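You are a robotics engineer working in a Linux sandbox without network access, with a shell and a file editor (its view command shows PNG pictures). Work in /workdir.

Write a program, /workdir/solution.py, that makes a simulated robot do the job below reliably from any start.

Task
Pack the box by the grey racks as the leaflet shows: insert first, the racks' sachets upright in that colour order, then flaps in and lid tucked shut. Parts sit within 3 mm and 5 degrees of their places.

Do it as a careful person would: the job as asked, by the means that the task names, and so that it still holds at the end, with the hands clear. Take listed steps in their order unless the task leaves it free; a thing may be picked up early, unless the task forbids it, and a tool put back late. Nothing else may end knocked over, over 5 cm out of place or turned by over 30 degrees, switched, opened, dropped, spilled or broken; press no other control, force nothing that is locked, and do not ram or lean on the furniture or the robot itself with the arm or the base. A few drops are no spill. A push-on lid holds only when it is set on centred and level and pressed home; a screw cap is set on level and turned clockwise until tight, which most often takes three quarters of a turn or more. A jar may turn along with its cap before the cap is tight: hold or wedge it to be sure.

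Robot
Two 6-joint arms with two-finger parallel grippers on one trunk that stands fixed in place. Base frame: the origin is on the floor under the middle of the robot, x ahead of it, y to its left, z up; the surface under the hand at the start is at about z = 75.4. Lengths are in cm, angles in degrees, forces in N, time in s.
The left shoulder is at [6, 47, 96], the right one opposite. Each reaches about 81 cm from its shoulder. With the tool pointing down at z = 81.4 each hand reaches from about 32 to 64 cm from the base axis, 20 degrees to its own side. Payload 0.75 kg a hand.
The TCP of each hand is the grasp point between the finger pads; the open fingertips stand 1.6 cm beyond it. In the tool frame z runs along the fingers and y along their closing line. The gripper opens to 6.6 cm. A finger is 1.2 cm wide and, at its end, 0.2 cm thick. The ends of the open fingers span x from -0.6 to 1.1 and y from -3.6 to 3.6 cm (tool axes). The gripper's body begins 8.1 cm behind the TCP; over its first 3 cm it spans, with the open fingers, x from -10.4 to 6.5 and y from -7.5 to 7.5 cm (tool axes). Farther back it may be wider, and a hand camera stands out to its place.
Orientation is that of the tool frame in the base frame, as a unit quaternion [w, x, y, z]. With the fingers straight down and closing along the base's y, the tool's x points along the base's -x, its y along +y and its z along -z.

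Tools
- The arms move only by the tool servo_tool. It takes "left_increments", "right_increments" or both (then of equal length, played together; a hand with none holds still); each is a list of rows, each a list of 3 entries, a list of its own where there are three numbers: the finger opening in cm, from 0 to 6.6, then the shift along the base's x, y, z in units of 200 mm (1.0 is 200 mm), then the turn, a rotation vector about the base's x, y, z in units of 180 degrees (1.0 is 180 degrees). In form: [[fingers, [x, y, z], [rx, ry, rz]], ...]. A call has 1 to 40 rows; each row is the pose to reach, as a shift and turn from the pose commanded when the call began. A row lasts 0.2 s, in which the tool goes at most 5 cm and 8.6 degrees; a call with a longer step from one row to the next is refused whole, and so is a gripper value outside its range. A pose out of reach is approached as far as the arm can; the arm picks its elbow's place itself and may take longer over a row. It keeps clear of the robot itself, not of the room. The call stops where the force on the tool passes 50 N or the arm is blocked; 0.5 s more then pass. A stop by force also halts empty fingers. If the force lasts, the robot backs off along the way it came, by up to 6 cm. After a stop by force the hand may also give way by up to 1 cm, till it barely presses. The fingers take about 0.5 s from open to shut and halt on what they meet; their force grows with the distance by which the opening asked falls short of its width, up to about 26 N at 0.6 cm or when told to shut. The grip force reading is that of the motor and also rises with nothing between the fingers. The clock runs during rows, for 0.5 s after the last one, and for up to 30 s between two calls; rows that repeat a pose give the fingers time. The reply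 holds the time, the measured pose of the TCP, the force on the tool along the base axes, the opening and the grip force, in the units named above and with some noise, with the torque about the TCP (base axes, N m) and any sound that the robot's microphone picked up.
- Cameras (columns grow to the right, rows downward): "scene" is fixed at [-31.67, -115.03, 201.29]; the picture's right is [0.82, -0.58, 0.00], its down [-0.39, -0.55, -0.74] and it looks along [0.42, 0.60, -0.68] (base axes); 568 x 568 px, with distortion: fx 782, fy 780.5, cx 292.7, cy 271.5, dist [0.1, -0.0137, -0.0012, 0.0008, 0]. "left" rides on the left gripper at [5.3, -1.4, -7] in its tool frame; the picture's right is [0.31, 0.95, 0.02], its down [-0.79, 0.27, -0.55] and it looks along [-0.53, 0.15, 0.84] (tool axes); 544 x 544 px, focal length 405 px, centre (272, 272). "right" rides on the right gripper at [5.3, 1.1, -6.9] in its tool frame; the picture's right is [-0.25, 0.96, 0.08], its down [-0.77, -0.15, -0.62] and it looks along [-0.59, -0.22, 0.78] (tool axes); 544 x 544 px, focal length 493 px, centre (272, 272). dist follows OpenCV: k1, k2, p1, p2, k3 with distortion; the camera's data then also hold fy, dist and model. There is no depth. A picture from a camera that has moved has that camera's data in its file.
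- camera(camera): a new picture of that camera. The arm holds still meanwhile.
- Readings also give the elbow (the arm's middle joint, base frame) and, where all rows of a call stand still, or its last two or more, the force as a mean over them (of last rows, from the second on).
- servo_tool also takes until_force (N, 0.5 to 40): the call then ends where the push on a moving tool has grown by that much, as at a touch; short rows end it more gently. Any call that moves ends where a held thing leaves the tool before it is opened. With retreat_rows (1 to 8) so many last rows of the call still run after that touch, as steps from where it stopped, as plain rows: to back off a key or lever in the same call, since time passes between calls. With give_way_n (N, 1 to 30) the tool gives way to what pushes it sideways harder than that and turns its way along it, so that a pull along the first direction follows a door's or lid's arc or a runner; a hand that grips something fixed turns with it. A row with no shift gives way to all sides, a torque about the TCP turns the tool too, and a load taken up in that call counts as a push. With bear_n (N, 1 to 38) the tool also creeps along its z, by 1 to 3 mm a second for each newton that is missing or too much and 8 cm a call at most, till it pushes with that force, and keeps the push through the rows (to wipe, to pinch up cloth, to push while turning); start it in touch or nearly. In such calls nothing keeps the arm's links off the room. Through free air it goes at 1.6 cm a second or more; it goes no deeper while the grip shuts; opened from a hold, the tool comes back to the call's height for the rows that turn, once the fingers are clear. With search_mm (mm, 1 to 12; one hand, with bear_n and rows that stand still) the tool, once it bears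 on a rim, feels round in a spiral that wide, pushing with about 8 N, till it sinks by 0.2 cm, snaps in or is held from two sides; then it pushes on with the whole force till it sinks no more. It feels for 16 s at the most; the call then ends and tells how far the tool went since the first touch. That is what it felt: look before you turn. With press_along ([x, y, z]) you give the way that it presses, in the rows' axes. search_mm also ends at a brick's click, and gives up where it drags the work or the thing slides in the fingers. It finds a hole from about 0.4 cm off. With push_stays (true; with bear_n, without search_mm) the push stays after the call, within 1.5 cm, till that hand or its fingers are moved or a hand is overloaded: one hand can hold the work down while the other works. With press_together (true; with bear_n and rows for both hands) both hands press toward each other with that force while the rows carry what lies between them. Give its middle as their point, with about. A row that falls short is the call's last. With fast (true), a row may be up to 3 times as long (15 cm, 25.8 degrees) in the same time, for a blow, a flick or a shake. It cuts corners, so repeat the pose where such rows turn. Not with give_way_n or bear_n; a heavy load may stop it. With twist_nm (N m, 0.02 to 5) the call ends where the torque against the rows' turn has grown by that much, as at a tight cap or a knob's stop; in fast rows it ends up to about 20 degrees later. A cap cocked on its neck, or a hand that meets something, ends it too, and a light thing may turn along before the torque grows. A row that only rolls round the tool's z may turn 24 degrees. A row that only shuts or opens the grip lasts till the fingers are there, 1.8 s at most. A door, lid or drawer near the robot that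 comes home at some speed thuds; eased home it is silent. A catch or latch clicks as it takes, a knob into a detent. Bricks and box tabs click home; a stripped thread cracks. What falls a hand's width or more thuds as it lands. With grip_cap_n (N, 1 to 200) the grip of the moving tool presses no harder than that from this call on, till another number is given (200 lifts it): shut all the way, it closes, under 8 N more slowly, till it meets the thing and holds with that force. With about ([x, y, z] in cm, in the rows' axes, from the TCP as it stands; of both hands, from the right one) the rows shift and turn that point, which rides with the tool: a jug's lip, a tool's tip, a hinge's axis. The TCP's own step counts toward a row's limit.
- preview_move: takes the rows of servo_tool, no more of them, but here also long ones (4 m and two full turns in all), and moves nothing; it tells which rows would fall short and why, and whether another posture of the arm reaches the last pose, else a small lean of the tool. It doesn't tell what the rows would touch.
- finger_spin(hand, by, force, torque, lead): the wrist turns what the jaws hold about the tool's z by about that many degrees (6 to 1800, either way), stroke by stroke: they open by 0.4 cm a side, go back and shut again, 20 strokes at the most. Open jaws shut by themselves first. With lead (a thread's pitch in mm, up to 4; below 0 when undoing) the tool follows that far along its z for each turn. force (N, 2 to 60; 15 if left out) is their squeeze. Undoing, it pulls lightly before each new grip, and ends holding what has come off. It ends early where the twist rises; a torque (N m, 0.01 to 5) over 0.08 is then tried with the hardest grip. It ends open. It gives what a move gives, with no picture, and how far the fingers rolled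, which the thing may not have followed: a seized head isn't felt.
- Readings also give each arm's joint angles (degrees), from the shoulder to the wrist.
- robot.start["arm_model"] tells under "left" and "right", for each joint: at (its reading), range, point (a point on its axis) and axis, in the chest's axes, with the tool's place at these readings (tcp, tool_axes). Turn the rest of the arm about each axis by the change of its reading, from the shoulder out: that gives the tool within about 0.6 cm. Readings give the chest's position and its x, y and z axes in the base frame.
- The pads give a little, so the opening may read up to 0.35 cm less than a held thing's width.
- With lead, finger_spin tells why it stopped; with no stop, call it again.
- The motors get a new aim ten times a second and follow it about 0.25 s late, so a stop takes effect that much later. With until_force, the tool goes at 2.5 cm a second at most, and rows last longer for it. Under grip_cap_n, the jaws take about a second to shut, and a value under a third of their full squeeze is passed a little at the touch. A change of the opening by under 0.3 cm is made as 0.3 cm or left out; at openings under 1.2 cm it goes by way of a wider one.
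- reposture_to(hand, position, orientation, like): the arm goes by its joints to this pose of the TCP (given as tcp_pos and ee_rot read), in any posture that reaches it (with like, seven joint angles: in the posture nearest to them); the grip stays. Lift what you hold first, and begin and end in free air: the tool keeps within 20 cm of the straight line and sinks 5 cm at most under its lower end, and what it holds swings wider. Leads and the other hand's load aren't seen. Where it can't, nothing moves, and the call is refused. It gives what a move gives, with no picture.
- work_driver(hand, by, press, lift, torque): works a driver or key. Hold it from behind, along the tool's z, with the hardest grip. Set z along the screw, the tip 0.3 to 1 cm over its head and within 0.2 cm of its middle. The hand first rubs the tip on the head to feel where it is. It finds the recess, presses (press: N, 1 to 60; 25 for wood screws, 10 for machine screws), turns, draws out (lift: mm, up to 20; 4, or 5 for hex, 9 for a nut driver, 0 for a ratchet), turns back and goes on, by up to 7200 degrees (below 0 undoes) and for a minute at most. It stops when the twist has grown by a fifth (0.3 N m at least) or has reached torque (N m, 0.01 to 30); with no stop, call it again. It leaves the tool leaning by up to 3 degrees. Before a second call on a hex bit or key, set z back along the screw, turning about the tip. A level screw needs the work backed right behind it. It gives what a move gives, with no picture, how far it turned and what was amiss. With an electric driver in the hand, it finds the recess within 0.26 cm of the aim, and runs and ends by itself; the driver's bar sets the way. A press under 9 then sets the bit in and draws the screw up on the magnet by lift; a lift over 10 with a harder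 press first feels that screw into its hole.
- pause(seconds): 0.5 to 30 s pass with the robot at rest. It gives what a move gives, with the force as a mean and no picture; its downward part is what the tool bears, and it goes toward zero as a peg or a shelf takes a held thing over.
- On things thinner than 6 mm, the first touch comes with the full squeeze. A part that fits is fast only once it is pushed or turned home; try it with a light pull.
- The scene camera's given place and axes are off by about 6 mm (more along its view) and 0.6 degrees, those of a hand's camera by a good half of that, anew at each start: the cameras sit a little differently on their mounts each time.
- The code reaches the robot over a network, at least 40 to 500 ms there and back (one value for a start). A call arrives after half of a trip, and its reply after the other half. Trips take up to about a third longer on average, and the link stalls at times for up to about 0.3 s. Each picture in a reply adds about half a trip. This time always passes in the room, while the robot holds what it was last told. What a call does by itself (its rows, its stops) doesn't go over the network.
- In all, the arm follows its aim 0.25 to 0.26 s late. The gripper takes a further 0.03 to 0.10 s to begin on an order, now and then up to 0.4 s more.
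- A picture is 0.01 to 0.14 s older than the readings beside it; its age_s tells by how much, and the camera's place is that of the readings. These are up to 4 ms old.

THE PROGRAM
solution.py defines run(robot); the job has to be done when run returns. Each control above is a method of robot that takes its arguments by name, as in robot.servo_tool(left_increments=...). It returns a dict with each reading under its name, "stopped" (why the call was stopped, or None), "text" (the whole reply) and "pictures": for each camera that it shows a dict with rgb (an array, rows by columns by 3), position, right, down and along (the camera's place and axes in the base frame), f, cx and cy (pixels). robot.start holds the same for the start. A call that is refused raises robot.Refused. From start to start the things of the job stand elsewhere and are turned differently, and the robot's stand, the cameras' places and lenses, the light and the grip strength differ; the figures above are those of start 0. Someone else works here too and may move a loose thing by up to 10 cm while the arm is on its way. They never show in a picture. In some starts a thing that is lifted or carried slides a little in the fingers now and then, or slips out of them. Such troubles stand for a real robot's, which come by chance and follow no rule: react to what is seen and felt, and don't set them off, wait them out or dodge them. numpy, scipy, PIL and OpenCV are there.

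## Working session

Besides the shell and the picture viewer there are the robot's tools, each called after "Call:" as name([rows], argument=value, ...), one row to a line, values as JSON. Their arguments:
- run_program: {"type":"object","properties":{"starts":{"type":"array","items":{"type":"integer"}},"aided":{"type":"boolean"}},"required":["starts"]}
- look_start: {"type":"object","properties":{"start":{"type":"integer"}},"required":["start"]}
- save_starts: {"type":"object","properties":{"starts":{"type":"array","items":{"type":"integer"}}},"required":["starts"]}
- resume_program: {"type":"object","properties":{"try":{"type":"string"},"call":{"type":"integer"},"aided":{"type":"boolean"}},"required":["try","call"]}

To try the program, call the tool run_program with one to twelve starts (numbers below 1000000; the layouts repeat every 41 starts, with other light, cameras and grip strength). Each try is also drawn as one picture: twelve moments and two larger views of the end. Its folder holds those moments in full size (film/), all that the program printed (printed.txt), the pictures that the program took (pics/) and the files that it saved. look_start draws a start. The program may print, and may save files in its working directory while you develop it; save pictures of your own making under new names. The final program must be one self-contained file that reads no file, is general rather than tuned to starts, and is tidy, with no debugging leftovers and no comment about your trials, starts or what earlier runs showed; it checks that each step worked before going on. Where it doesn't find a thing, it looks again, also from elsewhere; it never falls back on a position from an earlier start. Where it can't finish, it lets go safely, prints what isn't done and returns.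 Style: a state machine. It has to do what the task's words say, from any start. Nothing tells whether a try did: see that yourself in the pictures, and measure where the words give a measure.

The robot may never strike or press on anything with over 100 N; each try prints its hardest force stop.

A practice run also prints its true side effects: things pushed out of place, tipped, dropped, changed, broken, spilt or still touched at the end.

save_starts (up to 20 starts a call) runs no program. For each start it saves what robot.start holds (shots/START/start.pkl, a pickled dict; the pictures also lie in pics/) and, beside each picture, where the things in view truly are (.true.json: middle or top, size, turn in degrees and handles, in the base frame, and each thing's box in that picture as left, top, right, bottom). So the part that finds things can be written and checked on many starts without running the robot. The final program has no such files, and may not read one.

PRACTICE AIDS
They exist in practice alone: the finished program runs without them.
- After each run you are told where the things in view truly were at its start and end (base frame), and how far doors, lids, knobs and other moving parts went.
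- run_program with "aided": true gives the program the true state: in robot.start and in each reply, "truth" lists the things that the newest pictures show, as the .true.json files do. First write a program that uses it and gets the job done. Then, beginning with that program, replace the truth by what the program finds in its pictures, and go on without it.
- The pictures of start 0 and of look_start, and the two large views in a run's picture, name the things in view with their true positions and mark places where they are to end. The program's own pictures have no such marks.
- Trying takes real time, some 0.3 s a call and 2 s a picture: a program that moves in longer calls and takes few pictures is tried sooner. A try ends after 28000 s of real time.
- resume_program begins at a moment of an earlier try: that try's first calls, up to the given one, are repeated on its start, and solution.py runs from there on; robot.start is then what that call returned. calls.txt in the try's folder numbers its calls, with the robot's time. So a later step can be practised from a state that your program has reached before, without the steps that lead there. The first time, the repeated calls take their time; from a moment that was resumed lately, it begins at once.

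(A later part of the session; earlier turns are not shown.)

```bash
cd /workdir && cat src/30_vision.py
```

```text
# ---------------------------------------------------------------- pictures

class Picture:
    """A hand camera's picture, with the joint readings at which it was taken."""

    def __init__(self, raw, hand, joints):
        self.hand, self.joints = hand, joints
        self.rgb = cv2.GaussianBlur(np.asarray(raw["rgb"], np.float32), (0, 0), 0.8)
        self.log = np.log(self.rgb + 60)
        self.focal = raw["f"]
        self.centre = np.array([raw["cx"], raw["cy"]]) - 0.5
        self.free = np.ones(self.rgb.shape[:2], np.uint8)

    def project(self, points):
        """Pixels of points that are given in the camera's axes."""
        return self.centre + self.focal * points[..., :2] / np.maximum(points[..., 2:], 0.3)

    def cover(self, points, margin=6):
        """Ignore what lies behind the convex body with these corners."""
        hull = cv2.convexHull(np.rint(self.project(points)).astype(np.int32))
        cv2.fillConvexPoly(self.free, hull, 0)
        cv2.polylines(self.free, [hull], True, 0, 2 * margin)

    def at(self, image, uv):
        rows, columns = self.free.shape
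        return image[np.rint(uv[..., 1]).astype(int).clip(0, rows - 1),
                     np.rint(uv[..., 0]).astype(int).clip(0, columns - 1)]

    def shows(self, uv):
        within = (uv > 3).all(-1) & (uv < np.array(self.free.shape[::-1]) - 4).all(-1)
        return within & (self.at(self.free, uv) > 0)

    def outline(self, shape, T):
        """Which of a shape's edge points are in view, their pixels and their normals."""
        points = apply(T, shape.points)
        uv = self.project(points)
        seen = self.shows(uv) & (points[:, 2] > 1)
        seen[seen] = ~shape.hides(shape.points[seen], inv(T)[:3, 3])
        tangent = unit(self.project(apply(T, (shape.points + 0.01 * shape.along)[seen])) - uv[seen])
        return seen, uv[seen], tangent[:, ::-1] * [1, -1]

    def edges_near(self, uv, normal, reach, length, darker=False):
        """Offsets and weights of the edges that cross each normal within reach."""
        steps = np.arange(-reach - 2.0, reach + 3)
        line = uv[:, None] + normal[:, None] * steps[:, None]
        profile = 0
        for aside in np.linspace(-length, length, 5):
            grid = (line + aside * (normal[:, ::-1] * [-1, 1])[:, None]).astype(np.float32)
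            profile = profile + cv2.remap(self.log, grid, None, cv2.INTER_LINEAR, borderMode=cv2.BORDER_REPLICATE) / 5
        change = profile[:, 2:] - profile[:, :-2]
        strength = norm(change) / np.sqrt(3)
        if darker:
            strength *= change.sum(-1) < 0
        before, here, after = strength[:, :-2], strength[:, 1:-1], strength[:, 2:]
        peak = (here > before) & (here >= after) & self.shows(line[:, 2:-2])
        offset = steps[2:-2] + peak * 0.5 * (before - after) / np.minimum(before - 2 * here + after, -1e-6)
        return offset, peak * here ** 3 / (here ** 3 + 0.025 ** 3) * (1 + 4 * np.minimum(here, 0.25))

    @cached_property
    def lines(self):
        """For each of eight directions, how clearly an edge that runs that way passes near each pixel."""
        dx, dy = (cv2.Sobel(self.log, -1, *order, scale=0.25) for order in ((1, 0), (0, 1)))
        maps = []
        for angle in np.arange(8) * np.pi / 8:
            c, s = float(np.cos(angle)), float(np.sin(angle))
            end = np.rint([5 * c, 5 * s]).astype(int)
            kernel = cv2.line(np.zeros((11, 11), np.float32), (5 - end).tolist(), (5 + end).tolist(), 1)
            across = norm(cv2.filter2D(c * dy - s * dx, -1, kernel / kernel.sum()))
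            along = cv2.filter2D(norm(c * dx + s * dy), -1, kernel / kernel.sum())
            clear = np.maximum(across - 1.5 * along, 0) * self.free
            near = cv2.dilate(clear / (clear + 0.03), cv2.getStructuringElement(cv2.MORPH_ELLIPSE, (9, 9)))
            maps.append(cv2.GaussianBlur(near, (0, 0), 3))
        return np.stack(maps, -1)

    @cached_property
    def white(self):
        """The colour of the picture's lighter half."""
        pixels = self.rgb[self.free > 0][::7]
        return np.median(pixels[pixels.sum(1) >= np.median(pixels.sum(1))], axis=0)

    @cached_property
    def hsv(self):
        return cv2.cvtColor(self.rgb / self.white, cv2.COLOR_RGB2HSV)

    @cached_property
    def vivid(self):
        _, saturation, value = cv2.split(self.hsv)
        return ramp(saturation, 0.15, 0.45) * ramp(saturation * value, 0.05, 0.15) * self.free

    @cached_property
    def dark(self):
        return ramp(self.hsv[..., 2], 0.6, 0.4) * (1 - self.vivid) * self.free

    def tint(self, hue):
        return self.vivid * ramp(np.abs(wrap(self.hsv[..., 0] - hue)), *hue_tolerance(hue))


def ramp(x, zero, one):
    return np.clip((x - zero) / (one - zero), 0, 1)


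def hue_tolerance(hue):
    """Red, orange and yellow lie close together; green and purple have room."""
    return (22, 9) if abs(wrap(hue - 25)) < 50 else (45, 22)


@dataclass
class Fit:
    pose: np.ndarray      # of the shape, in the camera's axes
    change: np.ndarray    # shift and turn from the expected pose, in the shape's axes
    cov: np.ndarray
    support: float        # the share of the visible outline that lies on edges
    count: int            # the number of visible outline points


def nudged(T, change):
    return T @ pose(change[3:], change[:3])


def difference(A, B):
    """The change that nudges A into B."""
    step = inv(A) @ B
    return np.r_[step[:3, 3], turn_of(step)]


def fit_shape(picture, shape, expected, cov, widths=(8, 5, 3, 2, 1.2), start=None, darker=False):
    """Pull a shape's outline onto the picture's edges, narrowing the catch width (pixels) in steps."""
    change = np.zeros(6) if start is None else difference(expected, start)
    prior = np.linalg.inv(cov)
    for width in widths:
        seen, uv, normal = picture.outline(shape, nudged(expected, change))
        if len(uv) < 12:
            return Fit(expected, np.zeros(6), cov, 0.0, len(uv))
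        offset, weight = picture.edges_near(uv, normal, int(3 * width + 2), min(3 + width, 8), darker)
        slopes = [picture.project(apply(nudged(expected, change + d), shape.points[seen])) - uv
                  for d in 1e-3 * np.eye(6)]
        J = (np.array(slopes) * normal).sum(-1).T / 1e-3
        step = np.zeros(6)
        for _ in range(8):
            pull = weight * np.exp(-0.5 * ((offset - (J @ step)[:, None]) / width) ** 2)
            total = pull.sum(1) + 1e-9
            trust = total / (total + 0.15)
            weighted = J.T * trust / (2 * width) ** 2
            info = weighted @ J + prior
            step = np.linalg.solve(info, weighted @ ((pull * offset).sum(1) / total) - prior @ change)
        change = change + step
    return Fit(nudged(expected, change), change, np.linalg.inv(info), trust.mean(), len(uv))


def spread(*sigmas):
    return np.diag(np.square(np.array(sigmas, float)))


def camera_on_hand(picture, given, opening):
    """The camera's true pose in tool axes, from where the fingers show in its picture, or None."""
    shape = finger_shape(opening)
    seen, _, normal = picture.outline(shape, inv(given))
    offsets = np.array(list(itertools.product(np.arange(-1.35, 1.4, 0.15), repeat=3)))
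    uv = picture.project(apply(inv(given), shape.points[seen] + offsets[:, None]))
    grey = picture.log.mean(2)
    contrast = picture.at(grey, uv - 5 * normal) - picture.at(grey, uv + 5 * normal)
    start = inv(given) @ shift(*offsets[contrast.clip(-0.3, 0.3).mean(1).argmax()])
    about_camera = np.array([difference(inv(given), inv(moved(given, d[:3], d[3:]))) for d in 0.01 * np.eye(6)]).T
    cov = about_camera @ spread(30, 30, 38, 22, 22, 22) @ about_camera.T
    fit = fit_shape(picture, shape, inv(given), cov, (5, 3, 2, 1, 1), start, darker=True)
    return inv(fit.pose) if fit.support > 0.7 else None



def scan(score, T, spans, step, turn_step):
    """Score all poses on a grid round T. Gives their changes from T and their scores, the best first."""
    ticks = [np.linspace(-span, span, 2 * int(np.ceil(span / size)) + 1)
             for span, size in zip(spans, [step] * 3 + [turn_step] * 3)]
    shifts, turns = (np.array(list(itertools.product(*part))) for part in (ticks[:3], ticks[3:]))
    offsets = (shifts @ T[:3, :3].T)[:, None]
    scores = np.array([score(T @ pose(turn), offsets) for turn in turns])
    turn, place = np.unravel_index(np.argsort(-scores, axis=None)[:3000], scores.shape)
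    return np.hstack([shifts[place], turns[turn]]), scores[turn, place]


def line_score(picture, shape, unseen):
    """A score for scan: how well a shape's edges lie on the picture's lines."""
    def score(T, offsets):
        chosen = np.flatnonzero(~shape.hides(shape.points, inv(T)[:3, 3]))
        chosen = chosen[::1 + len(chosen) // 90]
        points = apply(T, shape.points[chosen]) + offsets
        uv = picture.project(points)
        run = picture.project(points + 0.1 * shape.along[chosen] @ T[:3, :3].T) - uv
        direction = np.rint(np.arctan2(run[..., 1], run[..., 0]) * 8 / np.pi).astype(int) % 8
        found = np.take_along_axis(picture.at(picture.lines, uv), direction[..., None], -1)[..., 0]
        return np.where(picture.shows(uv), found, unseen).mean(1)
    return score


def search_shape(picture, shape, T, spans, past=None, tries=12):
    """The best fit of a shape anywhere within the spans round T, and how good it is."""
    there = line_score(picture, shape, 0.25)
    beyond = line_score(picture, past, 0.3) if past else lambda T, offsets: np.zeros(len(offsets))
    changes, _ = scan(lambda *where: there(*where) - 0.3 * beyond(*where), T, spans, 0.8, 6)
    found = []
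    while len(changes) and len(found) < tries:
        fit = fit_shape(picture, shape, nudged(T, changes[0]), spread(1, 1, 1.2, 3, 3, 4), (6, 4, 3, 2, 1.2))
        in_view = fit.count / np.sum(~shape.hides(shape.points, inv(fit.pose)[:3, 3]))
        found.append((fit.support - 0.25 * (1 - in_view) - 0.15 * beyond(fit.pose, np.zeros((1, 1, 3)))[0], fit))
        apart = changes - changes[0]
        changes = changes[(norm(apart[:, :3]) > 0.9 + 0.15 * len(found)) | (np.abs(wrap(apart[:, 5])) > 15)]
    quality, fit = max(found, key=lambda item: item[0])
    return fit, quality


def patch_score(picture, probes):
    """A score for scan: the weighted means of images at sets of points."""
    def score(T, offsets):
        total = 0
        for image, points, weight in probes:
            uv = picture.project(apply(T, points) + offsets)
            total = total + weight * (picture.at(image, uv) * picture.shows(uv)).mean(1)
        return total
    return score


def lattice(xs, ys, zs):
    return np.array(list(itertools.product(*map(np.atleast_1d, (xs, ys, zs)))), float)


def search_rack(picture, T, spans):
    """A full rack: five coloured sachets between dark blocks, on a light table."""
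    tops = lattice(np.linspace(-3, 3, 4), RACK_PITCH * np.arange(-2, 3), 6.4)
    body = np.vstack([lattice([-2, 0, 2], RACK_PITCH * np.arange(-1.5, 2), 2.9), lattice(-3.3, np.arange(-7, 8, 2), 0.5)])
    around = np.vstack([lattice(-5.2, np.arange(-7, 8, 2), 0), lattice([-3, 0, 3], [-9.3, 9.3], 0),
                        lattice(8, RACK_PITCH * np.arange(-1.5, 2), 0)])
    score = patch_score(picture, [(cv2.dilate(picture.vivid, np.ones((5, 5))), tops, 0.4), (picture.dark, body, 0.3),
                                  (ramp(picture.hsv[..., 2], 0.4, 0.6) * (1 - picture.vivid), around, 0.3)])
    changes, scores = scan(score, T, spans, 0.6, 5)
    return nudged(T, changes[0]), scores[0]


def search_sachet(picture, hue, T, spans, depth=3.2):
    """A sachet's pose near T and how clear it is, from its coloured border down to this depth."""
    sides = [(lattice(np.linspace(-4.4, 4.4, 23), 0, 0), (1, 0, 0), (0, 0, 1))]
    sides += [(lattice(end * SACHET_X, 0, -np.arange(0.3, depth, 0.3)), (0, 0, 1), (end, 0, 0)) for end in (1, -1)]
    if depth >= SACHET_HEIGHT:
        sides.append((lattice(np.linspace(-4.4, 4.4, 23), 0, -SACHET_HEIGHT), (1, 0, 0), (0, 0, -1)))
    tint, spans = picture.tint(hue), np.array(spans, float)
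    for step, turn_step, margin in ((0.3, 4, 0.3), (0.08, 1, 0.14)):
        inner, outer = [], []
        for points, along, out in sides:
            across = unit(np.cross(along, points - inv(T)[:3, 3]))
            across *= np.sign(across @ out)[:, None]
            inner.append(points - margin * np.array(out))
            outer.append(points + margin * (np.array(out) + across * (1 - across @ out)[:, None]))
        image = cv2.GaussianBlur(tint, (0, 0), 0.3 * margin * picture.focal / norm(T[:3, 3]))
        score = patch_score(picture, [(image, np.vstack(inner), 1), (image, np.vstack(outer), -0.8)])
        changes, scores = scan(score, T, spans, step, turn_step)
        T, spans = nudged(T, changes[0]), np.minimum(spans, [0.32] * 3 + [3] * 3)
    return T, scores[0]


def hue_at(picture, points):
    """The mean hue of the coloured ones among these points (camera axes), and how coloured they are."""
    uv = picture.project(points)
    hue, saturation, value = picture.at(picture.hsv, uv).T
    mean = np.mean(picture.shows(uv) * saturation ** 3 * np.minimum(value, 0.5) * np.exp(1j * np.radians(hue)))
    return np.degrees(np.angle(mean)), abs(mean)


def name_colours(hues, each):
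    """Share the colours out among these hues, so many of each."""
    names = list(HUES) * each
    cost = np.square(wrap(np.array(hues)[:, None] - [HUES[name] for name in names]))
    return [names[i] for i in linear_sum_assignment(cost)[1]]


def icon_hue(picture, points):
    """The hue of a small coloured mark that lies among these points (camera axes) on a pale ground."""
    pixels = picture.at(picture.rgb, picture.project(points)) / picture.white
    chroma = np.log(pixels + 0.1) - np.log(pixels + 0.1).mean(1, keepdims=True)
    mark = pixels[np.argsort(norm(chroma - np.median(chroma, axis=0)))[-len(points) // 25:]].mean(0)
    return cv2.cvtColor(mark[None, None], cv2.COLOR_RGB2HSV)[0, 0, 0]
```

```bash
cd /workdir && cat src/40_arms.py
```

```text
# ---------------------------------------------------------------- the robot

class Trouble(Exception):
    """A step did not work."""


class Arm:
    """One arm's kinematics, its readings and the play that friction gives its joints."""

    JOINTS = [0, 1, 3, 4, 5, 6]

    def __init__(self, start, hand):
        model = start["arm_model"][hand]
        chest = pose(Rotation.from_matrix(np.transpose(start["chest axes"])).as_rotvec(degrees=True),
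                     start["chest position"])
        self.hand = hand
        self.home = np.array(model["at"])[self.JOINTS]
        self.range = np.array(model["range"])[self.JOINTS]
        self.points = apply(chest, model["point"])[self.JOINTS]
        self.axes = unit(np.array(model["axis"])[self.JOINTS] @ chest[:3, :3].T)
        self.tool = chest @ pose(Rotation.from_matrix(np.transpose(model["tool_axes"])).as_rotvec(degrees=True),
                                 model["tcp"])
        self.shoulder, elbow, wrist = self.points[[1, 2, 4]]
        self.span = norm(elbow - self.shoulder) + norm(wrist - elbow)
        self.wrist = apply(inv(self.tool), wrist)
        self.lead = np.zeros(6)
        self.opening = float(np.clip(start[hand + "_gripper_width"], 0, 6.6))
        self.mount = None
        self.read(start)

    def read(self, reply):
        """Take the joint angles from a reply, sharpened by the finer reading of the tool's pose."""
        joints = np.array(reply[self.hand + "_joint angles"])[self.JOINTS]
        T, J = self.forward(joints, slopes=True)
        weights = np.array([50, 50, 50, 8, 8, 8])
        A = np.vstack([J * weights[:, None], 20 * np.eye(6)])
        b = np.r_[np.concatenate(gap(T, read_pose(reply, self.hand))) * weights, np.zeros(6)]
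        self.joints = joints + np.linalg.lstsq(A, b, rcond=None)[0]
        self.width = reply[self.hand + "_gripper_width"]
        self.reading = read_pose(reply, self.hand)

    def forward(self, joints, slopes=False):
        T, axes, points = np.eye(4), [], []
        for axis, point, angle in zip(self.axes, self.points, joints - self.home):
            axes.append(T[:3, :3] @ axis)
            points.append(apply(T, point))
            link = pose(axis * angle)
            link[:3, 3] = point - link[:3, :3] @ point
            T = T @ link
        T = T @ self.tool
        if not slopes:
            return T
        return T, np.hstack([np.radians(np.cross(axes, T[:3, 3] - points)), axes]).T

    def inverse(self, goal, joints):
        """The joint angles near the given ones that reach the goal, or None."""
        weights = np.array([1, 1, 1, 0.3, 0.3, 0.3])
        for _ in range(40):
            T, J = self.forward(joints, slopes=True)
            error, J = np.concatenate(gap(T, goal)) * weights, J * weights[:, None]
            if norm(error) < 0.003:
                return joints
            step = np.linalg.solve(J.T @ J + 1e-5 * np.eye(6), J.T @ error)
            joints = np.clip(joints + step * min(1, 15 / np.abs(step).max()), self.range[:, 0] + 3, self.range[:, 1] - 3)
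        return None

    def slack_in_reach(self, T):
        """How much farther the wrist could be from the shoulder."""
        return self.span - norm(apply(T, self.wrist) - self.shoulder)

    def play(self, T):
        """How far each joint's aim must lead before it moves; the shoulder's grows with its load."""
        out = norm((apply(T, self.wrist) - self.shoulder)[:2])
        return np.array([0.07, max(0.4, 0.0235 * out), 0.42, 0.3, 0.22, 0.05])

    def aims(self, path):
        """Aims that lead each joint through the path of joint angles in spite of its play."""
        at, lead, aims = self.joints, self.lead, []
        for joints in path:
            step = joints - at
            goes = (np.abs(step) > 0.08) | (step * lead > 1e-4)
            lead = np.where(goes, np.sign(step) * self.play(self.forward(joints)), lead)
            if not aims and np.abs(lead - self.lead).max() > 0.5:
                aims.append(at + lead)
            at = np.where(goes, joints, at)
            aims.append(at + lead)
        return aims, lead


class World:
    """A Kalman filter over the arms' errors, the table's height, the scale and the things' places."""

    WOBBLE = np.array([0.07, 0.07, 0.05, 0.2, 0.2, 0.2])
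    THINGS = ("box", "insert")

    def __init__(self, arms):
        self.arms = arms
        priors = {"table": ([75.2], [1.0]), "scale": ([1.0], [0.025])}
        for hand in HANDS:
            priors[hand, "joints"] = np.zeros(6), [0.6, 1.0, 1.2, 1.5, 2.5, 3.5]
            priors[hand, "base"] = np.zeros(3), [0.3, 0.3, 0.3]
            priors[hand, "wobble"] = np.zeros(6), self.WOBBLE
        for name in self.THINGS:
            priors[name] = np.zeros(3), [1, 1, 1]
        ends = np.cumsum([len(mean) for mean, _ in priors.values()])
        self.part = {key: slice(end - len(priors[key][0]), end) for key, end in zip(priors, ends)}
        self.x = np.concatenate([mean for mean, _ in priors.values()])
        self.P = spread(*np.concatenate([sigma for _, sigma in priors.values()]))

    @property
    def scale(self):
        return self.x[self.part["scale"]][0]

    @property
    def table(self):
        return self.x[self.part["table"]][0]

    def thing(self, name, x=None):
        x = self.x if x is None else x
        px, py, yaw = x[self.part[name]]
        return pose((0, 0, yaw), (px, py, x[self.part["table"]][0]))

    def hand(self, hand, joints=None, x=None):
        """The true pose of a hand's tool."""
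        x, arm = self.x if x is None else x, self.arms[hand]
        T = arm.forward((arm.joints if joints is None else joints) + x[self.part[hand, "joints"]])
        wobble = x[self.part[hand, "wobble"]]
        return moved(T, x[self.part[hand, "base"]] + wobble[:3], wobble[3:])

    def joints_for(self, hand, T, near):
        """The joint readings at which a hand is truly at T, or None."""
        offsets, base, wobble = (self.x[self.part[hand, key]] for key in ("joints", "base", "wobble"))
        joints = self.arms[hand].inverse(moved(T, -base - wobble[:3], -wobble[3:]), near + offsets)
        return None if joints is None else joints - offsets

    def camera(self, picture, x=None):
        return self.hand(picture.hand, picture.joints, x) @ self.arms[picture.hand].mount

    def view(self, picture, T, x=None):
        """The pose T in a picture's camera axes, in nominal lengths."""
        x = self.x if x is None else x
        seen = inv(self.camera(picture, x)) @ T
        seen[:3, 3] /= x[self.part["scale"]][0]
        return seen

    def unview(self, picture, seen):
        T = seen.copy()
        T[:3, 3] *= self.scale
        return self.camera(picture) @ T

    def fade(self, key, keep, sigmas):
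        part = self.part[key]
        self.P[part, :] *= keep
        self.P[:, part] *= keep
        self.P[part, part] += spread(*sigmas)

    def hand_went(self, hand, distance):
        keep = np.exp(-distance / 25)
        self.x[self.part[hand, "wobble"]] *= keep
        self.fade((hand, "wobble"), keep, self.WOBBLE * np.sqrt(1 - keep ** 2))

    def put(self, name, T, doubt):
        """Take a thing to be about at T, whatever was known of it."""
        self.x[self.part[name]] = T[0, 3], T[1, 3], yaw_of(T)
        self.fade(name, 0, (doubt, doubt, 5 * doubt))

    def loosen(self, name, doubt):
        self.fade(name, 1, (doubt, doubt, 5 * doubt))

    def expect(self, name, picture):
        """A thing's expected pose in a picture, its slopes by the state and its covariance."""
        expected = self.view(picture, self.thing(name))
        A = np.zeros((6, len(self.x)))
        for key in ("table", "scale", name, *((picture.hand, k) for k in ("joints", "base", "wobble"))):
            for i in range(len(self.x))[self.part[key]]:
                x = self.x.copy()
                x[i] += 1e-3
                A[:, i] = difference(expected, self.view(picture, self.thing(name, x), x)) / 1e-3
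        return expected, A, A @ self.P @ A.T + spread(0.03, 0.03, 0.04, 0.2, 0.2, 0.1)

    def measure(self, name, picture, shape, least=0.6, widths=(8, 5, 3, 2, 1.2), start=None):
        """Fit a thing in a picture and learn from it if the fit is good. Gives the fit, or None."""
        expected, A, cov = self.expect(name, picture)
        fit = fit_shape(picture, shape, expected, cov, widths, start)
        if fit.support < least or fit.change @ np.linalg.solve(cov, fit.change) > 60:
            return None
        gain = self.P @ A.T @ np.linalg.inv(cov)
        self.x += gain @ fit.change
        self.P -= gain @ (cov - fit.cov) @ gain.T
        self.P = (self.P + self.P.T) / 2
        return fit


class Rig:
    """Moves the hands to true poses and takes their pictures."""

    def __init__(self, robot):
        self.robot = robot
        self.arms = {hand: Arm(robot.start, hand) for hand in HANDS}
        self.world = World(self.arms)

    def look(self, hand):
        arm = self.arms[hand]
        raw = self.robot.camera(camera=hand)["pictures"][hand]
        picture = Picture(raw, hand, arm.joints)
        if arm.mount is None:
            axes = Rotation.from_matrix(np.column_stack([raw["right"], raw["down"], raw["along"]]))
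            given = inv(arm.reading) @ pose(axes.as_rotvec(degrees=True), raw["position"])
            arm.mount = camera_on_hand(picture, given, arm.width)
            if arm.mount is None:
                raise Trouble(f"the {hand} camera doesn't show its fingers")
        for piece in FINGER_PIECES:
            for corners in both_sides([np.add(piece, [0, arm.width / 2, 0])]):
                picture.cover(apply(inv(arm.mount), corners))
        return picture

    def path(self, hand, poses, speed):
        """Joint angles, one set a row, along straight lines through the poses; None if out of reach."""
        here, joints, path = self.world.hand(hand), self.arms[hand].joints, []
        for goal in poses:
            by, turn = gap(here, goal)
            rows = int(np.ceil(max(norm(by) / (0.2 * speed), norm(turn) / min(7.0, 0.6 * speed + 1), 1e-6)))
            for part in np.arange(1, rows + 1) / rows:
                joints = self.world.joints_for(hand, moved(here, part * by, part * turn), joints)
                if joints is None:
                    return None
                path.append(joints)
            here = goal
        return path

    def go(self, hand, *poses, **how):
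        return self.go_both({hand: poses}, **how)

    def go_both(self, routes, speed=16.0, opening=None, rest=1, touching=False, **options):
        """Take each hand through its poses. Gives the reason if the robot stopped early."""
        aimed, leads, before = {}, {}, {}
        for hand, poses in routes.items():
            arm, path = self.arms[hand], self.path(hand, poses, speed)
            if path is None:
                raise Trouble(f"a place is out of the {hand} hand's reach")
            aims, leads[hand] = arm.aims(path)
            aimed[hand] = self.within_row_limits(arm, [arm.joints + arm.lead] + aims)
            before[hand] = arm.joints
            arm.opening = arm.opening if opening is None else float(opening)
        length = max(len(aims) for aims in aimed.values()) + rest
        stopped = None
        for first in range(0, length - 1, 40):
            rows = {}
            for hand, aims in aimed.items():
                arm = self.arms[hand]
                base, *goals = [arm.forward(aims[min(i, len(aims) - 1)]) for i in range(first, min(first + 41, length))]
                rows[hand + "_increments"] = [[arm.opening, (by / 20).tolist(), (turn / 180).tolist()]
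                                              for by, turn in (gap(base, goal) for goal in goals)]
            reply = self.robot.servo_tool(**rows, **options)
            for arm in self.arms.values():
                arm.read(reply)
            stopped = reply["stopped"]
            if stopped:
                break
        for hand, aims in aimed.items():
            arm = self.arms[hand]
            behind, play = aims[-1] - arm.joints, arm.play(arm.reading)
            went = np.abs(arm.joints - before[hand])
            if stopped:
                arm.lead = np.zeros(6)
            elif touching:
                arm.lead = behind
            else:
                slid = (went > 0.15) & (behind * leads[hand] > 0) | (np.ptp(aims, axis=0) > 2 * play + 1)
                arm.lead = np.where(slid, leads[hand], behind).clip(-play, play)
            self.world.hand_went(hand, went.max())
        return stopped

    @staticmethod
    def within_row_limits(arm, aims):
        out = aims[:1]
        for a, b in zip(aims, aims[1:]):
            by, turn = gap(arm.forward(a), arm.forward(b))
            out += list(np.linspace(a, b, int(max(norm(by) / 4.6, norm(turn) / 8.0)) + 2)[1:])
        return out

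    def settle(self, hand, goal, within=0.08, height=0.15):
        """Correct a hand until it stands at the goal. Gives what is left of the way."""
        for tries_left in (3, 2, 1, 0):
            by, turn = gap(self.world.hand(hand), goal)
            if not tries_left or norm(by[:2]) < within and abs(by[2]) < height and norm(turn) < 10 * within:
                return by
            self.go(hand, goal, speed=5, rest=0)

    def grip(self, hand, opening, **options):
        """Work the fingers with the arm at rest. Gives the opening that they reach."""
        self.go(hand, opening=opening, rest=3, touching=True, **options)
        return self.arms[hand].width
```

```bash
cd /workdir && cat src/50_plan.py src/60_scene.py
```

```text
# ---------------------------------------------------------------- keeping clear
# What moves is a set of balls (x, y, z, radius); what stands is a list of rounded blocks.

FINGER_BALLS = np.array([[0.27, 0.2, 1.2, 0.5], [0.1, 0.5, 0, 0.9], [0, 0.9, -1.8, 1.5], [0, 1.5, -4.5, 2.2]])
BODY_BALLS = np.array([[0, 5.5, -9.5, 2.4], [0, -5.5, -9.5, 2.4], [0, 2, -9.3, 2.8], [0, -2, -9.3, 2.8],
                       [5.8, 0, -8.2, 2.9], [0, 0, -13.5, 4], [0, 0, -19, 4.5], [-5, 0, -12, 2.8], [-8.2, 0, -10.8, 3.1]])
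PITCHES = (20, 25, 30, 35, 40, 45, 50)
SACHET_BITE, RIB_BITE = 1.25, 0.9
SACHET_HOVER, SACHET_CARRY = 7.2, 10.3


def block(T, low, high, radius=0.0):
    return inv(T @ shift(*np.add(low, high) / 2)), np.subtract(high, low) / 2, radius


def placed(T, balls):
    return np.column_stack([apply(T, balls[:, :3]), balls[:, 3]])


def balls_at(points, radius=0.0):
    return np.insert(points, 3, radius, axis=1)


def hand_balls(opening):
    fingers = FINGER_BALLS + [0, opening / 2, 0, 0]
    return np.vstack([BODY_BALLS, fingers, fingers * [1, -1, 1, 1]])


def clearance(balls, blocks):
    """The least distance from the balls to the blocks; leading axes of balls stand for separate cases."""
    least = np.full(balls.shape[:-2], np.inf)
    for to_block, half, radius in blocks:
        out = np.abs(apply(to_block, balls[..., :3])) - half
        distance = norm(np.maximum(out, 0)) + np.minimum(out.max(-1), 0) - radius
        least = np.minimum(least, (distance - balls[..., 3]).min(-1))
    return least


def lack(value, wanted):
    return np.maximum(wanted - value, 0) ** 2


def scaled(T, scale):
    return moved(T, (scale - 1) * T[:3, 3])


def tips_at(T, yaw, pitch, depth=0.0):
    """The tool pose that puts the middle of the fingertips this far below T's origin."""
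    return T @ shift(z=-depth) @ pointing(yaw, pitch) @ shift(-0.27, 0, -1.6)


def between(A, B, step=1.5):
    by, turn = gap(A, B)
    count = int(max(norm(by) / step, norm(turn) / (5 * step))) + 1
    return [moved(A, part * by, part * turn) for part in np.arange(1, count + 1) / count]


def along(poses, step=1.5):
    return [T for A, B in zip(poses, poses[1:]) for T in between(A, B, step)]


def lid_block(box, scale, angle=LID_OPEN):
    return block(box @ scaled(lid_pose(angle), scale), scale * np.array([-11.8, -7, -0.8]), scale * np.array([0, 7, 0.1]))


def box_balls(scale):
    rim = np.vstack([lattice([-BOX_X, BOX_X], np.linspace(-7, 7, 7), 2), lattice(np.linspace(-4, 4.5, 5), [-7, 7], 2),
                     lattice(np.linspace(-4, 4.5, 5), [-8.2, 8.2], 8.7)])
    lid = apply(lid_pose(LID_OPEN), lattice([-4, -7, -10.2], np.linspace(-7, 7, 5), 0))
    return balls_at(scale * np.vstack([rim, lid]))


def wall_grip(box, scale, hand):
    """The tool pose that pinches the box's front wall."""
    return tips_at(box @ shift(-5.15 * scale, SIDE[hand], BOX_Z * scale), -90 * SIDE[hand], 20, 2.0)


class Planner:
    """Chooses where the box should stand, how it gets there and how steeply each part is held."""

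    def __init__(self, arms, scale, leaflet, standing, front):
        self.arms, self.scale, self.leaflet, self.front = arms, scale, leaflet, front
        self.standing = standing + [leaflet]

    def strain(self, hand, poses, blocks):
        """How badly these tool poses lack reach or room."""
        reach = min(self.arms[hand].slack_in_reach(T) for T in poses)
        room = clearance(np.vstack([placed(T, BODY_BALLS) for T in poses]), blocks)
        return 3 * lack(reach, 2.5) + 100 * lack(reach, 0.8) + 2 * lack(room, 2.0)

    def pitch_for(self, hand, source, target, box):
        """The best pitch for taking a part from source to target, and its cost."""
        blocks = [self.leaflet, lid_block(box, self.scale)]
        costs = [self.strain(hand, [tips_at(T, 0, pitch, depth) for T in (source, target) for depth in (1, -9)], blocks)
                 + ((pitch - 20) / 18) ** 2 for pitch in PITCHES]
        return PITCHES[np.argmin(costs)], min(costs)

    def slide(self, box, goal):
        """The hand and the poses by which the box is best slid to the goal, and the cost."""
        by, turn = gap(box, goal)
        outline, options = box_balls(self.scale), []
        wanted = min(1.5, clearance(placed(box, outline), self.standing))
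        for x, y, part in itertools.product((0.5, 0, 1), (0.5, 0, 1), (0.5, 0, 1)):
            route = [box, moved(box, by * [x, y, 0], part * turn), goal]
            way = along(route, 2)
            room = clearance(np.array([placed(T, outline) for T in way]), self.standing).min()
            options.append((3 * lack(room, wanted) + 0.02 * len(way), route, way))
            if room >= wanted:
                break
        cost, route, way = min(options, key=lambda option: option[0])
        strain, _, hand = min((self.strain(hand, [wall_grip(T, self.scale, hand) for T in [box @ shift(z=5)] + way],
                                           [self.leaflet]), -SIDE[hand] * box[1, 3], hand) for hand in HANDS)
        return hand, route[1:], cost + strain

    def work_cost(self, box, moves):
        """How awkward the job is with the box here; moves lists (hand, source, target in the box)."""
        costs = [self.pitch_for(hand, source, box @ target, box)[1] for hand, source, target in moves]
        closing = [tips_at(box @ shift(9, 5, 14), -75, 35), tips_at(box @ shift(-2, 0, 7), -90, 20)]
        return max(costs, default=0) + 0.1 * sum(costs) + 0.3 * self.strain("left", closing, [self.leaflet])

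    def standing_cost(self, outlines):
        return (2 * lack(clearance(outlines, self.standing), 1.8) + 0.2 * lack(clearance(outlines, [self.leaflet]), 4)
                + 0.5 * lack(outlines[..., 0].min(-1), self.front))

    def place_for(self, box, moves):
        """The hand and the route that bring the box to a good place, or None if it may stay."""
        spots, rough = lattice(np.arange(28, 58), np.arange(-16, 25), box[2, 3]), []
        for yaw in range(-60, 76, 5):
            cost = self.standing_cost(placed(rot_z(yaw), box_balls(self.scale)) + balls_at(spots)[:, None])
            cost += (yaw / 35) ** 2 + 0.03 * norm(spots - box[:3, 3])
            slacks = [self.arms[hand].span - norm(spots - self.arms[hand].shoulder + apply(
                tips_at(rot_z(yaw) @ target, 0, 35, -9), self.arms[hand].wrist)) for hand, _, target in moves]
            guess = cost + 0.4 * lack(np.min(slacks, axis=0), 4.5)
            rough += [(guess[i], cost[i], pose((0, 0, yaw), spots[i])) for i in np.argsort(guess)[[0, 1, 3, 6, 10, 16, 25]]]
        least = self.standing_cost(placed(box, box_balls(self.scale))) + (yaw_of(box) / 35) ** 2
        least, best = least + self.work_cost(box, moves) - 1.0, None
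        for _, cost, goal in sorted(rough, key=lambda item: item[0])[:70]:
            if cost < least:
                cost += self.work_cost(goal, moves)
            if cost < least:
                hand, route, more = self.slide(box, goal)
                if cost + more < least:
                    least, best = cost + more, (hand, route)
        return best


# ---------------------------------------------------------------- the scene

@dataclass
class Sighting:
    """A pose as a camera saw it, so that it gains from all that is learnt of the arm later."""
    hand: str
    joints: np.ndarray
    seen: np.ndarray


@dataclass(eq=False)
class Sachet:
    hand: str
    hue: float
    sighting: Sighting
    colour: str = None
    slot: int = None
    in_rack: bool = True
    packed: bool = False


OCTAHEDRON = 1.25 * np.vstack([np.eye(3), -np.eye(3)])


class Scene:
    """Knows where everything is, looks at it and takes the hands safely past it."""

    def __init__(self, rig):
        self.rig, self.world = rig, rig.world
        self.racks, self.sachets, self.known = {}, [], set()
        self.leaflet = self.insert_in_box = None
        self.loads = {hand: np.zeros((0, 4)) for hand in HANDS}
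        self.shapes = {"box": EMPTY_BOX, "insert": INSERT}
        self.lid = LID_OPEN

    @property
    def box(self):
        return self.world.thing("box")

    def in_box(self, T):
        return self.box @ scaled(T, self.world.scale)

    def where(self, sighting, height=0.0):
        """A sighting as an upright pose at this nominal height."""
        T = self.world.unview(sighting, sighting.seen)
        return pose((0, 0, yaw_of(T)), (*T[:2, 3], self.world.table + height * self.world.scale))

    def top_of(self, sachet):
        return self.where(sachet.sighting, RACK_FLOOR + SACHET_HEIGHT)

    def leaflet_foot(self):
        """The leaflet's pose and its own scale, which follows from its standing on the table."""
        eye, T = self.world.camera(self.leaflet)[:3, 3], self.world.unview(self.leaflet, self.leaflet.seen)
        stretch = (eye[2] - self.world.table) / (eye[2] - T[2, 3])
        return pose((0, 0, yaw_of(T)), eye + stretch * (T[:3, 3] - eye)), stretch * self.world.scale

    # -- what is in the way

    def leaflet_block(self):
        foot, scale = self.leaflet_foot()
        return block(foot @ rot_y(LEAFLET_LEAN), (0, -LEAFLET_Y * scale, 0), (4, LEAFLET_Y * scale, LEAFLET_TOP * scale))

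    def part_blocks(self, headroom=0.0):
        """The racks and the parts that stand outside the box."""
        blocks = [block(self.where(rack), (-4, -7.8, 0), (4, 7.8, 3)) for rack in self.racks.values()]
        blocks += [block(self.top_of(sachet), (-4.7, -0.3, -6), (4.7, 0.3, headroom))
                   for sachet in self.sachets if sachet.in_rack]
        if "insert" in self.known:
            blocks.append(block(self.world.thing("insert"), (-5, -6.8, 0), (5, 6.8, 2.8 + headroom)))
        return blocks

    def obstacles(self, hand):
        other, scale = OTHER[hand], self.world.scale
        blocks = self.part_blocks() + [block(shift(z=self.world.table), (0, -90, -9), (90, 90, 0))]
        blocks += [block(shift(*ball[:3]), (0, 0, 0), (0, 0, 0), ball[3] + 1)
                   for ball in placed(self.world.hand(other), self.balls(other))]
        if self.leaflet:
            blocks.append(self.leaflet_block())
        if "box" in self.known:
            blocks += [block(self.box, scale * np.array([-5.3, -8.2, 0]), scale * np.array([5.3, 8.2, 8.8])),
                       lid_block(self.box, scale, self.lid)]
        else:
            blocks.append(block(shift(z=self.world.table), (28, -20, 0), (70, 25, 18)))
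        return blocks

    def balls(self, hand):
        return np.vstack([hand_balls(self.rig.arms[hand].width), self.loads[hand]])

    def travel(self, hand, goal, *then, **how):
        """Take a hand to the goal by the clearest of several ways, then straight through further poses."""
        here, arm, balls, blocks = self.world.hand(hand), self.rig.arms[hand], self.balls(hand), self.obstacles(hand)
        pitch = -np.degrees(np.arcsin((here[2, 0] + goal[2, 0]) / 2))
        middle = shift(*(here[:3, 3] + goal[:3, 3]) / 2) @ pointing((yaw_of(here) + yaw_of(goal)) / 2, pitch)
        routes = [[middle, goal]]
        for rise, back in itertools.product((0, 4, 9, 15), (0, 6, 12)):
            top = max(here[2, 3], goal[2, 3]) + rise
            routes.append([moved(T, (x, 0, top - T[2, 3])) for T, x in ((here, 0), (middle, -back), (goal, 0))] + [goal])

        def cost(route):
            way = along([here] + route)
            room = clearance(np.array([placed(T, balls) for T in way]), blocks)
            return lack(room, 1.6).sum() + 0.03 * len(way) + 10 * lack(min(map(arm.slack_in_reach, way)), 0.7)

        for route in sorted(routes, key=cost)[:4]:
            if self.rig.path(hand, route, 16) is not None:
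                if cost(route) > 3: note('  TIGHT travel', hand, float(cost(route)))  #D
                return self.rig.go(hand, *route, *then, **how)
        raise Trouble(f"the {hand} hand finds no way")

    def park(self, hand):
        y = self.where(self.racks[hand])[1, 3] + SIDE[hand] * 8
        self.travel(hand, shift(25, y, 104) @ pointing(0, 0), opening=6.6)

    # -- looking

    def aimed(self, hand, target, distance, heading, pitch):
        """The tool pose whose camera sees the target between the fingertips, along this heading."""
        eye = self.rig.arms[hand].mount[:3, 3]
        ray = unit([0.9, 0, 1.6] - eye)
        x, y, _ = apply(pointing(0, pitch), ray)
        turn = pointing(heading - np.degrees(np.arctan2(y, x)), pitch)
        return shift(*target - apply(turn, eye + distance * ray)) @ turn

    def face(self, hand, target, views, avoid=()):
        """Take the first of the views (distance, heading, pitch) that has room and is within reach."""
        blocks, arm = self.obstacles(hand) + list(avoid), self.rig.arms[hand]
        poses = [self.aimed(hand, target, *view) for view in views]
        costs = [lack(clearance(placed(T, hand_balls(6.6)), blocks), 2) + lack(arm.slack_in_reach(T), 2) + 0.02 * i
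                 for i, T in enumerate(poses)]
        if min(costs) > 2.5:
            raise Trouble(f"the {hand} hand has no room for a view")
        self.travel(hand, poses[np.argmin(costs)], opening=6.6)

    def look(self, hand):
        """A picture in which the other hand is masked."""
        picture, other = self.rig.look(hand), OTHER[hand]
        T = inv(self.world.camera(picture)) @ self.world.hand(other)
        for ball in placed(T, hand_balls(self.rig.arms[other].width)):
            if ball[2] > 2 * ball[3]:
                picture.cover(ball[:3] + ball[3] * OCTAHEDRON)
        return picture

    def spot(self, name, picture, reach=0.0, turn=40):
        """Learn a thing's place from a picture, searching within reach if it isn't where it was."""
        world, shape = self.world, self.shapes[name]
        if name == "box" and name in self.known and world.measure(name, picture, shape, 0.74 if reach else 0.6):
            return True
        if not reach:
            return False
        fit, quality = search_shape(picture, shape, world.view(picture, world.thing(name)),
                                    (reach, reach, 0, 0, 0, turn), PAST_INSERT if name == "insert" else None)
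        note('  search', name, float(quality))  #D
        if quality < 0.66:
            return False
        if name not in self.known or not world.measure(name, picture, shape, fit.support - 0.06, (3, 2, 1.2), fit.pose):
            world.put(name, world.unview(picture, fit.pose), 3)
            return name not in self.known or bool(world.measure(name, picture, shape, 0.66, (3, 2, 1.2), fit.pose))
        return True

    def locate(self, name, hand, distance=27, heading=0, pitch=-5):
        """Look at the box or the insert until it is where it was expected, in the middle of the picture."""
        height, misses = 7 if name == "box" else 1.5, 0
        for _ in range(6):
            before = self.world.thing(name)
            aside = [(0, 0), (0, 0), (0, 8), (0, -8), (-8, 0), (8, 0)][misses]
            views = itertools.product(distance + 7 * bool(misses) + np.array([0, 4, -3, 8]),
                                      heading - SIDE[hand] * np.array([0, 25, 50]), pitch + np.array([0, 10, 20, 30]))
            self.face(hand, before[:3, 3] + (*aside, height), views)
            if not self.spot(name, self.look(hand), 12):
                misses += 1
            elif norm(gap(before, self.world.thing(name))[0]) < 2.5 and not misses:
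                return self.world.thing(name)
            else:
                misses = 0
        raise Trouble(f"the {name} can't be seen")

    def find_rack(self, hand):
        for x, y in ((27, 21), (27, 31), (27, 10), (35, 21), (20, 21), (34, 32), (34, 10)):
            self.travel(hand, shift(x, SIDE[hand] * y, 106) @ pointing(0, -8))
            picture = self.look(hand)
            below = self.world.view(picture, shift(x + 12, SIDE[hand] * y, self.world.table))
            seen, quality = search_rack(picture, below, (15, 12, 0, 0, 0, 45))
            note('  rack', hand, float(quality))  #D
            if quality > 0.7:
                self.racks[hand] = Sighting(hand, picture.joints, seen)
                return
        raise Trouble(f"the {hand} rack can't be found")

    def find(self, name, hands, guess):
        """Search for the box or the insert round a guess until two pictures agree."""
        world, turn = self.world, 180 if name == "box" else 90
        for aside, hand in itertools.product(((0, 0), (-6, 0), (6, 0), (0, 8), (0, -8)), hands):
            world.put(name, shift(*guess + (*aside, 0)), 3)
            self.park(OTHER[hand])
            for distance in (36, 30, 33):
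                before = world.thing(name)
                views = itertools.product((distance, distance + 5), (0, -SIDE[hand] * 30), (-5, 8, 20))
                self.face(hand, before[:3, 3] + (0, 0, 5 if name == "box" else 1), views)
                if not self.spot(name, self.look(hand), 12, turn):
                    break
                by, turned = gap(before, world.thing(name))
                if distance != 36 and norm(by) < 2 and abs(wrap(turned[2], 2 * turn)) < 8:
                    self.known.add(name)
                    return hand
        raise Trouble(f"the {name} can't be found")

    def find_sachets(self, hand):
        """The five sachets of a rack, seen at a slant so that their faces show."""
        for heading, pitch in ((55, 5), (70, 12), (40, 15)):
            rack = self.where(self.racks[hand])
            views = itertools.product((29, 33), yaw_of(rack) + SIDE[hand] * heading * np.array([-1, -0.7, 1]), [pitch])
            self.face(hand, rack[:3, 3] + (0, 0, 4), views)
            picture, found = self.look(hand), []
            seen, _ = search_rack(picture, self.world.view(picture, rack), (10, 10, 0, 0, 0, 20))
            self.racks[hand] = Sighting(hand, picture.joints, seen)
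            for slot, out in enumerate((0.5, 0, 0, 0, -0.5)):
                seat, spans = seen @ rack_seat(slot) @ shift(y=out), (2.7, 1.1 + abs(out), 0, 0, 0, 8)
                T, quality = max((search_sachet(picture, hue, seat, spans) for hue in HUES.values()), key=lambda m: m[1])
                hue, _ = hue_at(picture, apply(T, lattice(np.linspace(-4, 4, 30), 0, [-0.25, -0.45])))
                note('  sachet', hand, slot, float(quality), float(hue)); mark(picture, T)  #D
                if quality > 0.2:
                    found.append(Sachet(hand, hue, Sighting(hand, picture.joints, T)))
            if len(found) == 5:
                return found
        raise Trouble(f"the {hand} rack doesn't show five sachets")

    def read_leaflet(self):
        """The colour order, from the icons in the corners of the leaflet's steps 3 to 7."""
        icons = np.array([[(1 - step % 4) * LEAFLET_CELL + 1.15, LEAFLET_ROWS[step // 4] - 1] for step in range(2, 7)])
        window = lattice(np.arange(-0.9, 1, 0.07), np.arange(-0.9, 1, 0.07), 0)[:, :2]
        guess, hues = shift(*self.where(self.racks["right"])[:3, 3] + (10, -10, 0)), {}
        for heading, pitch in ((0, 35), (-10, 40), (10, 30), (-20, 35), (15, 42), (0, 28)):
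            unread = [i for i in range(5) if i not in hues]
            foot = self.leaflet_foot()[0] if self.leaflet else guess
            target = apply(foot, on_leaflet(icons[unread].mean(0) * [0.8, 1] - [0, 5]))
            self.face("right", target, [(distance, heading, pitch) for distance in (38, 34, 42)])
            picture = self.look("right")
            fit, quality = search_shape(picture, LEAFLET, self.world.view(picture, foot), (7, 12, 3, 0, 0, 12), PAST_LEAFLET)
            note('  leaflet', float(quality)); mark(picture, fit.pose, LEAFLET)  #D
            if quality < 0.62:
                continue
            self.leaflet = Sighting("right", picture.joints, fit.pose)
            for i in unread:
                points = apply(fit.pose, on_leaflet(icons[i] + window))
                if picture.shows(picture.project(points)).all():
                    hues[i] = icon_hue(picture, points)
            if len(hues) == 5:
                note('  icons', np.array([hues[i] for i in range(5)]))  #D
                return name_colours([hues[i] for i in range(5)], 1)
        raise Trouble("the leaflet can't be read")
```

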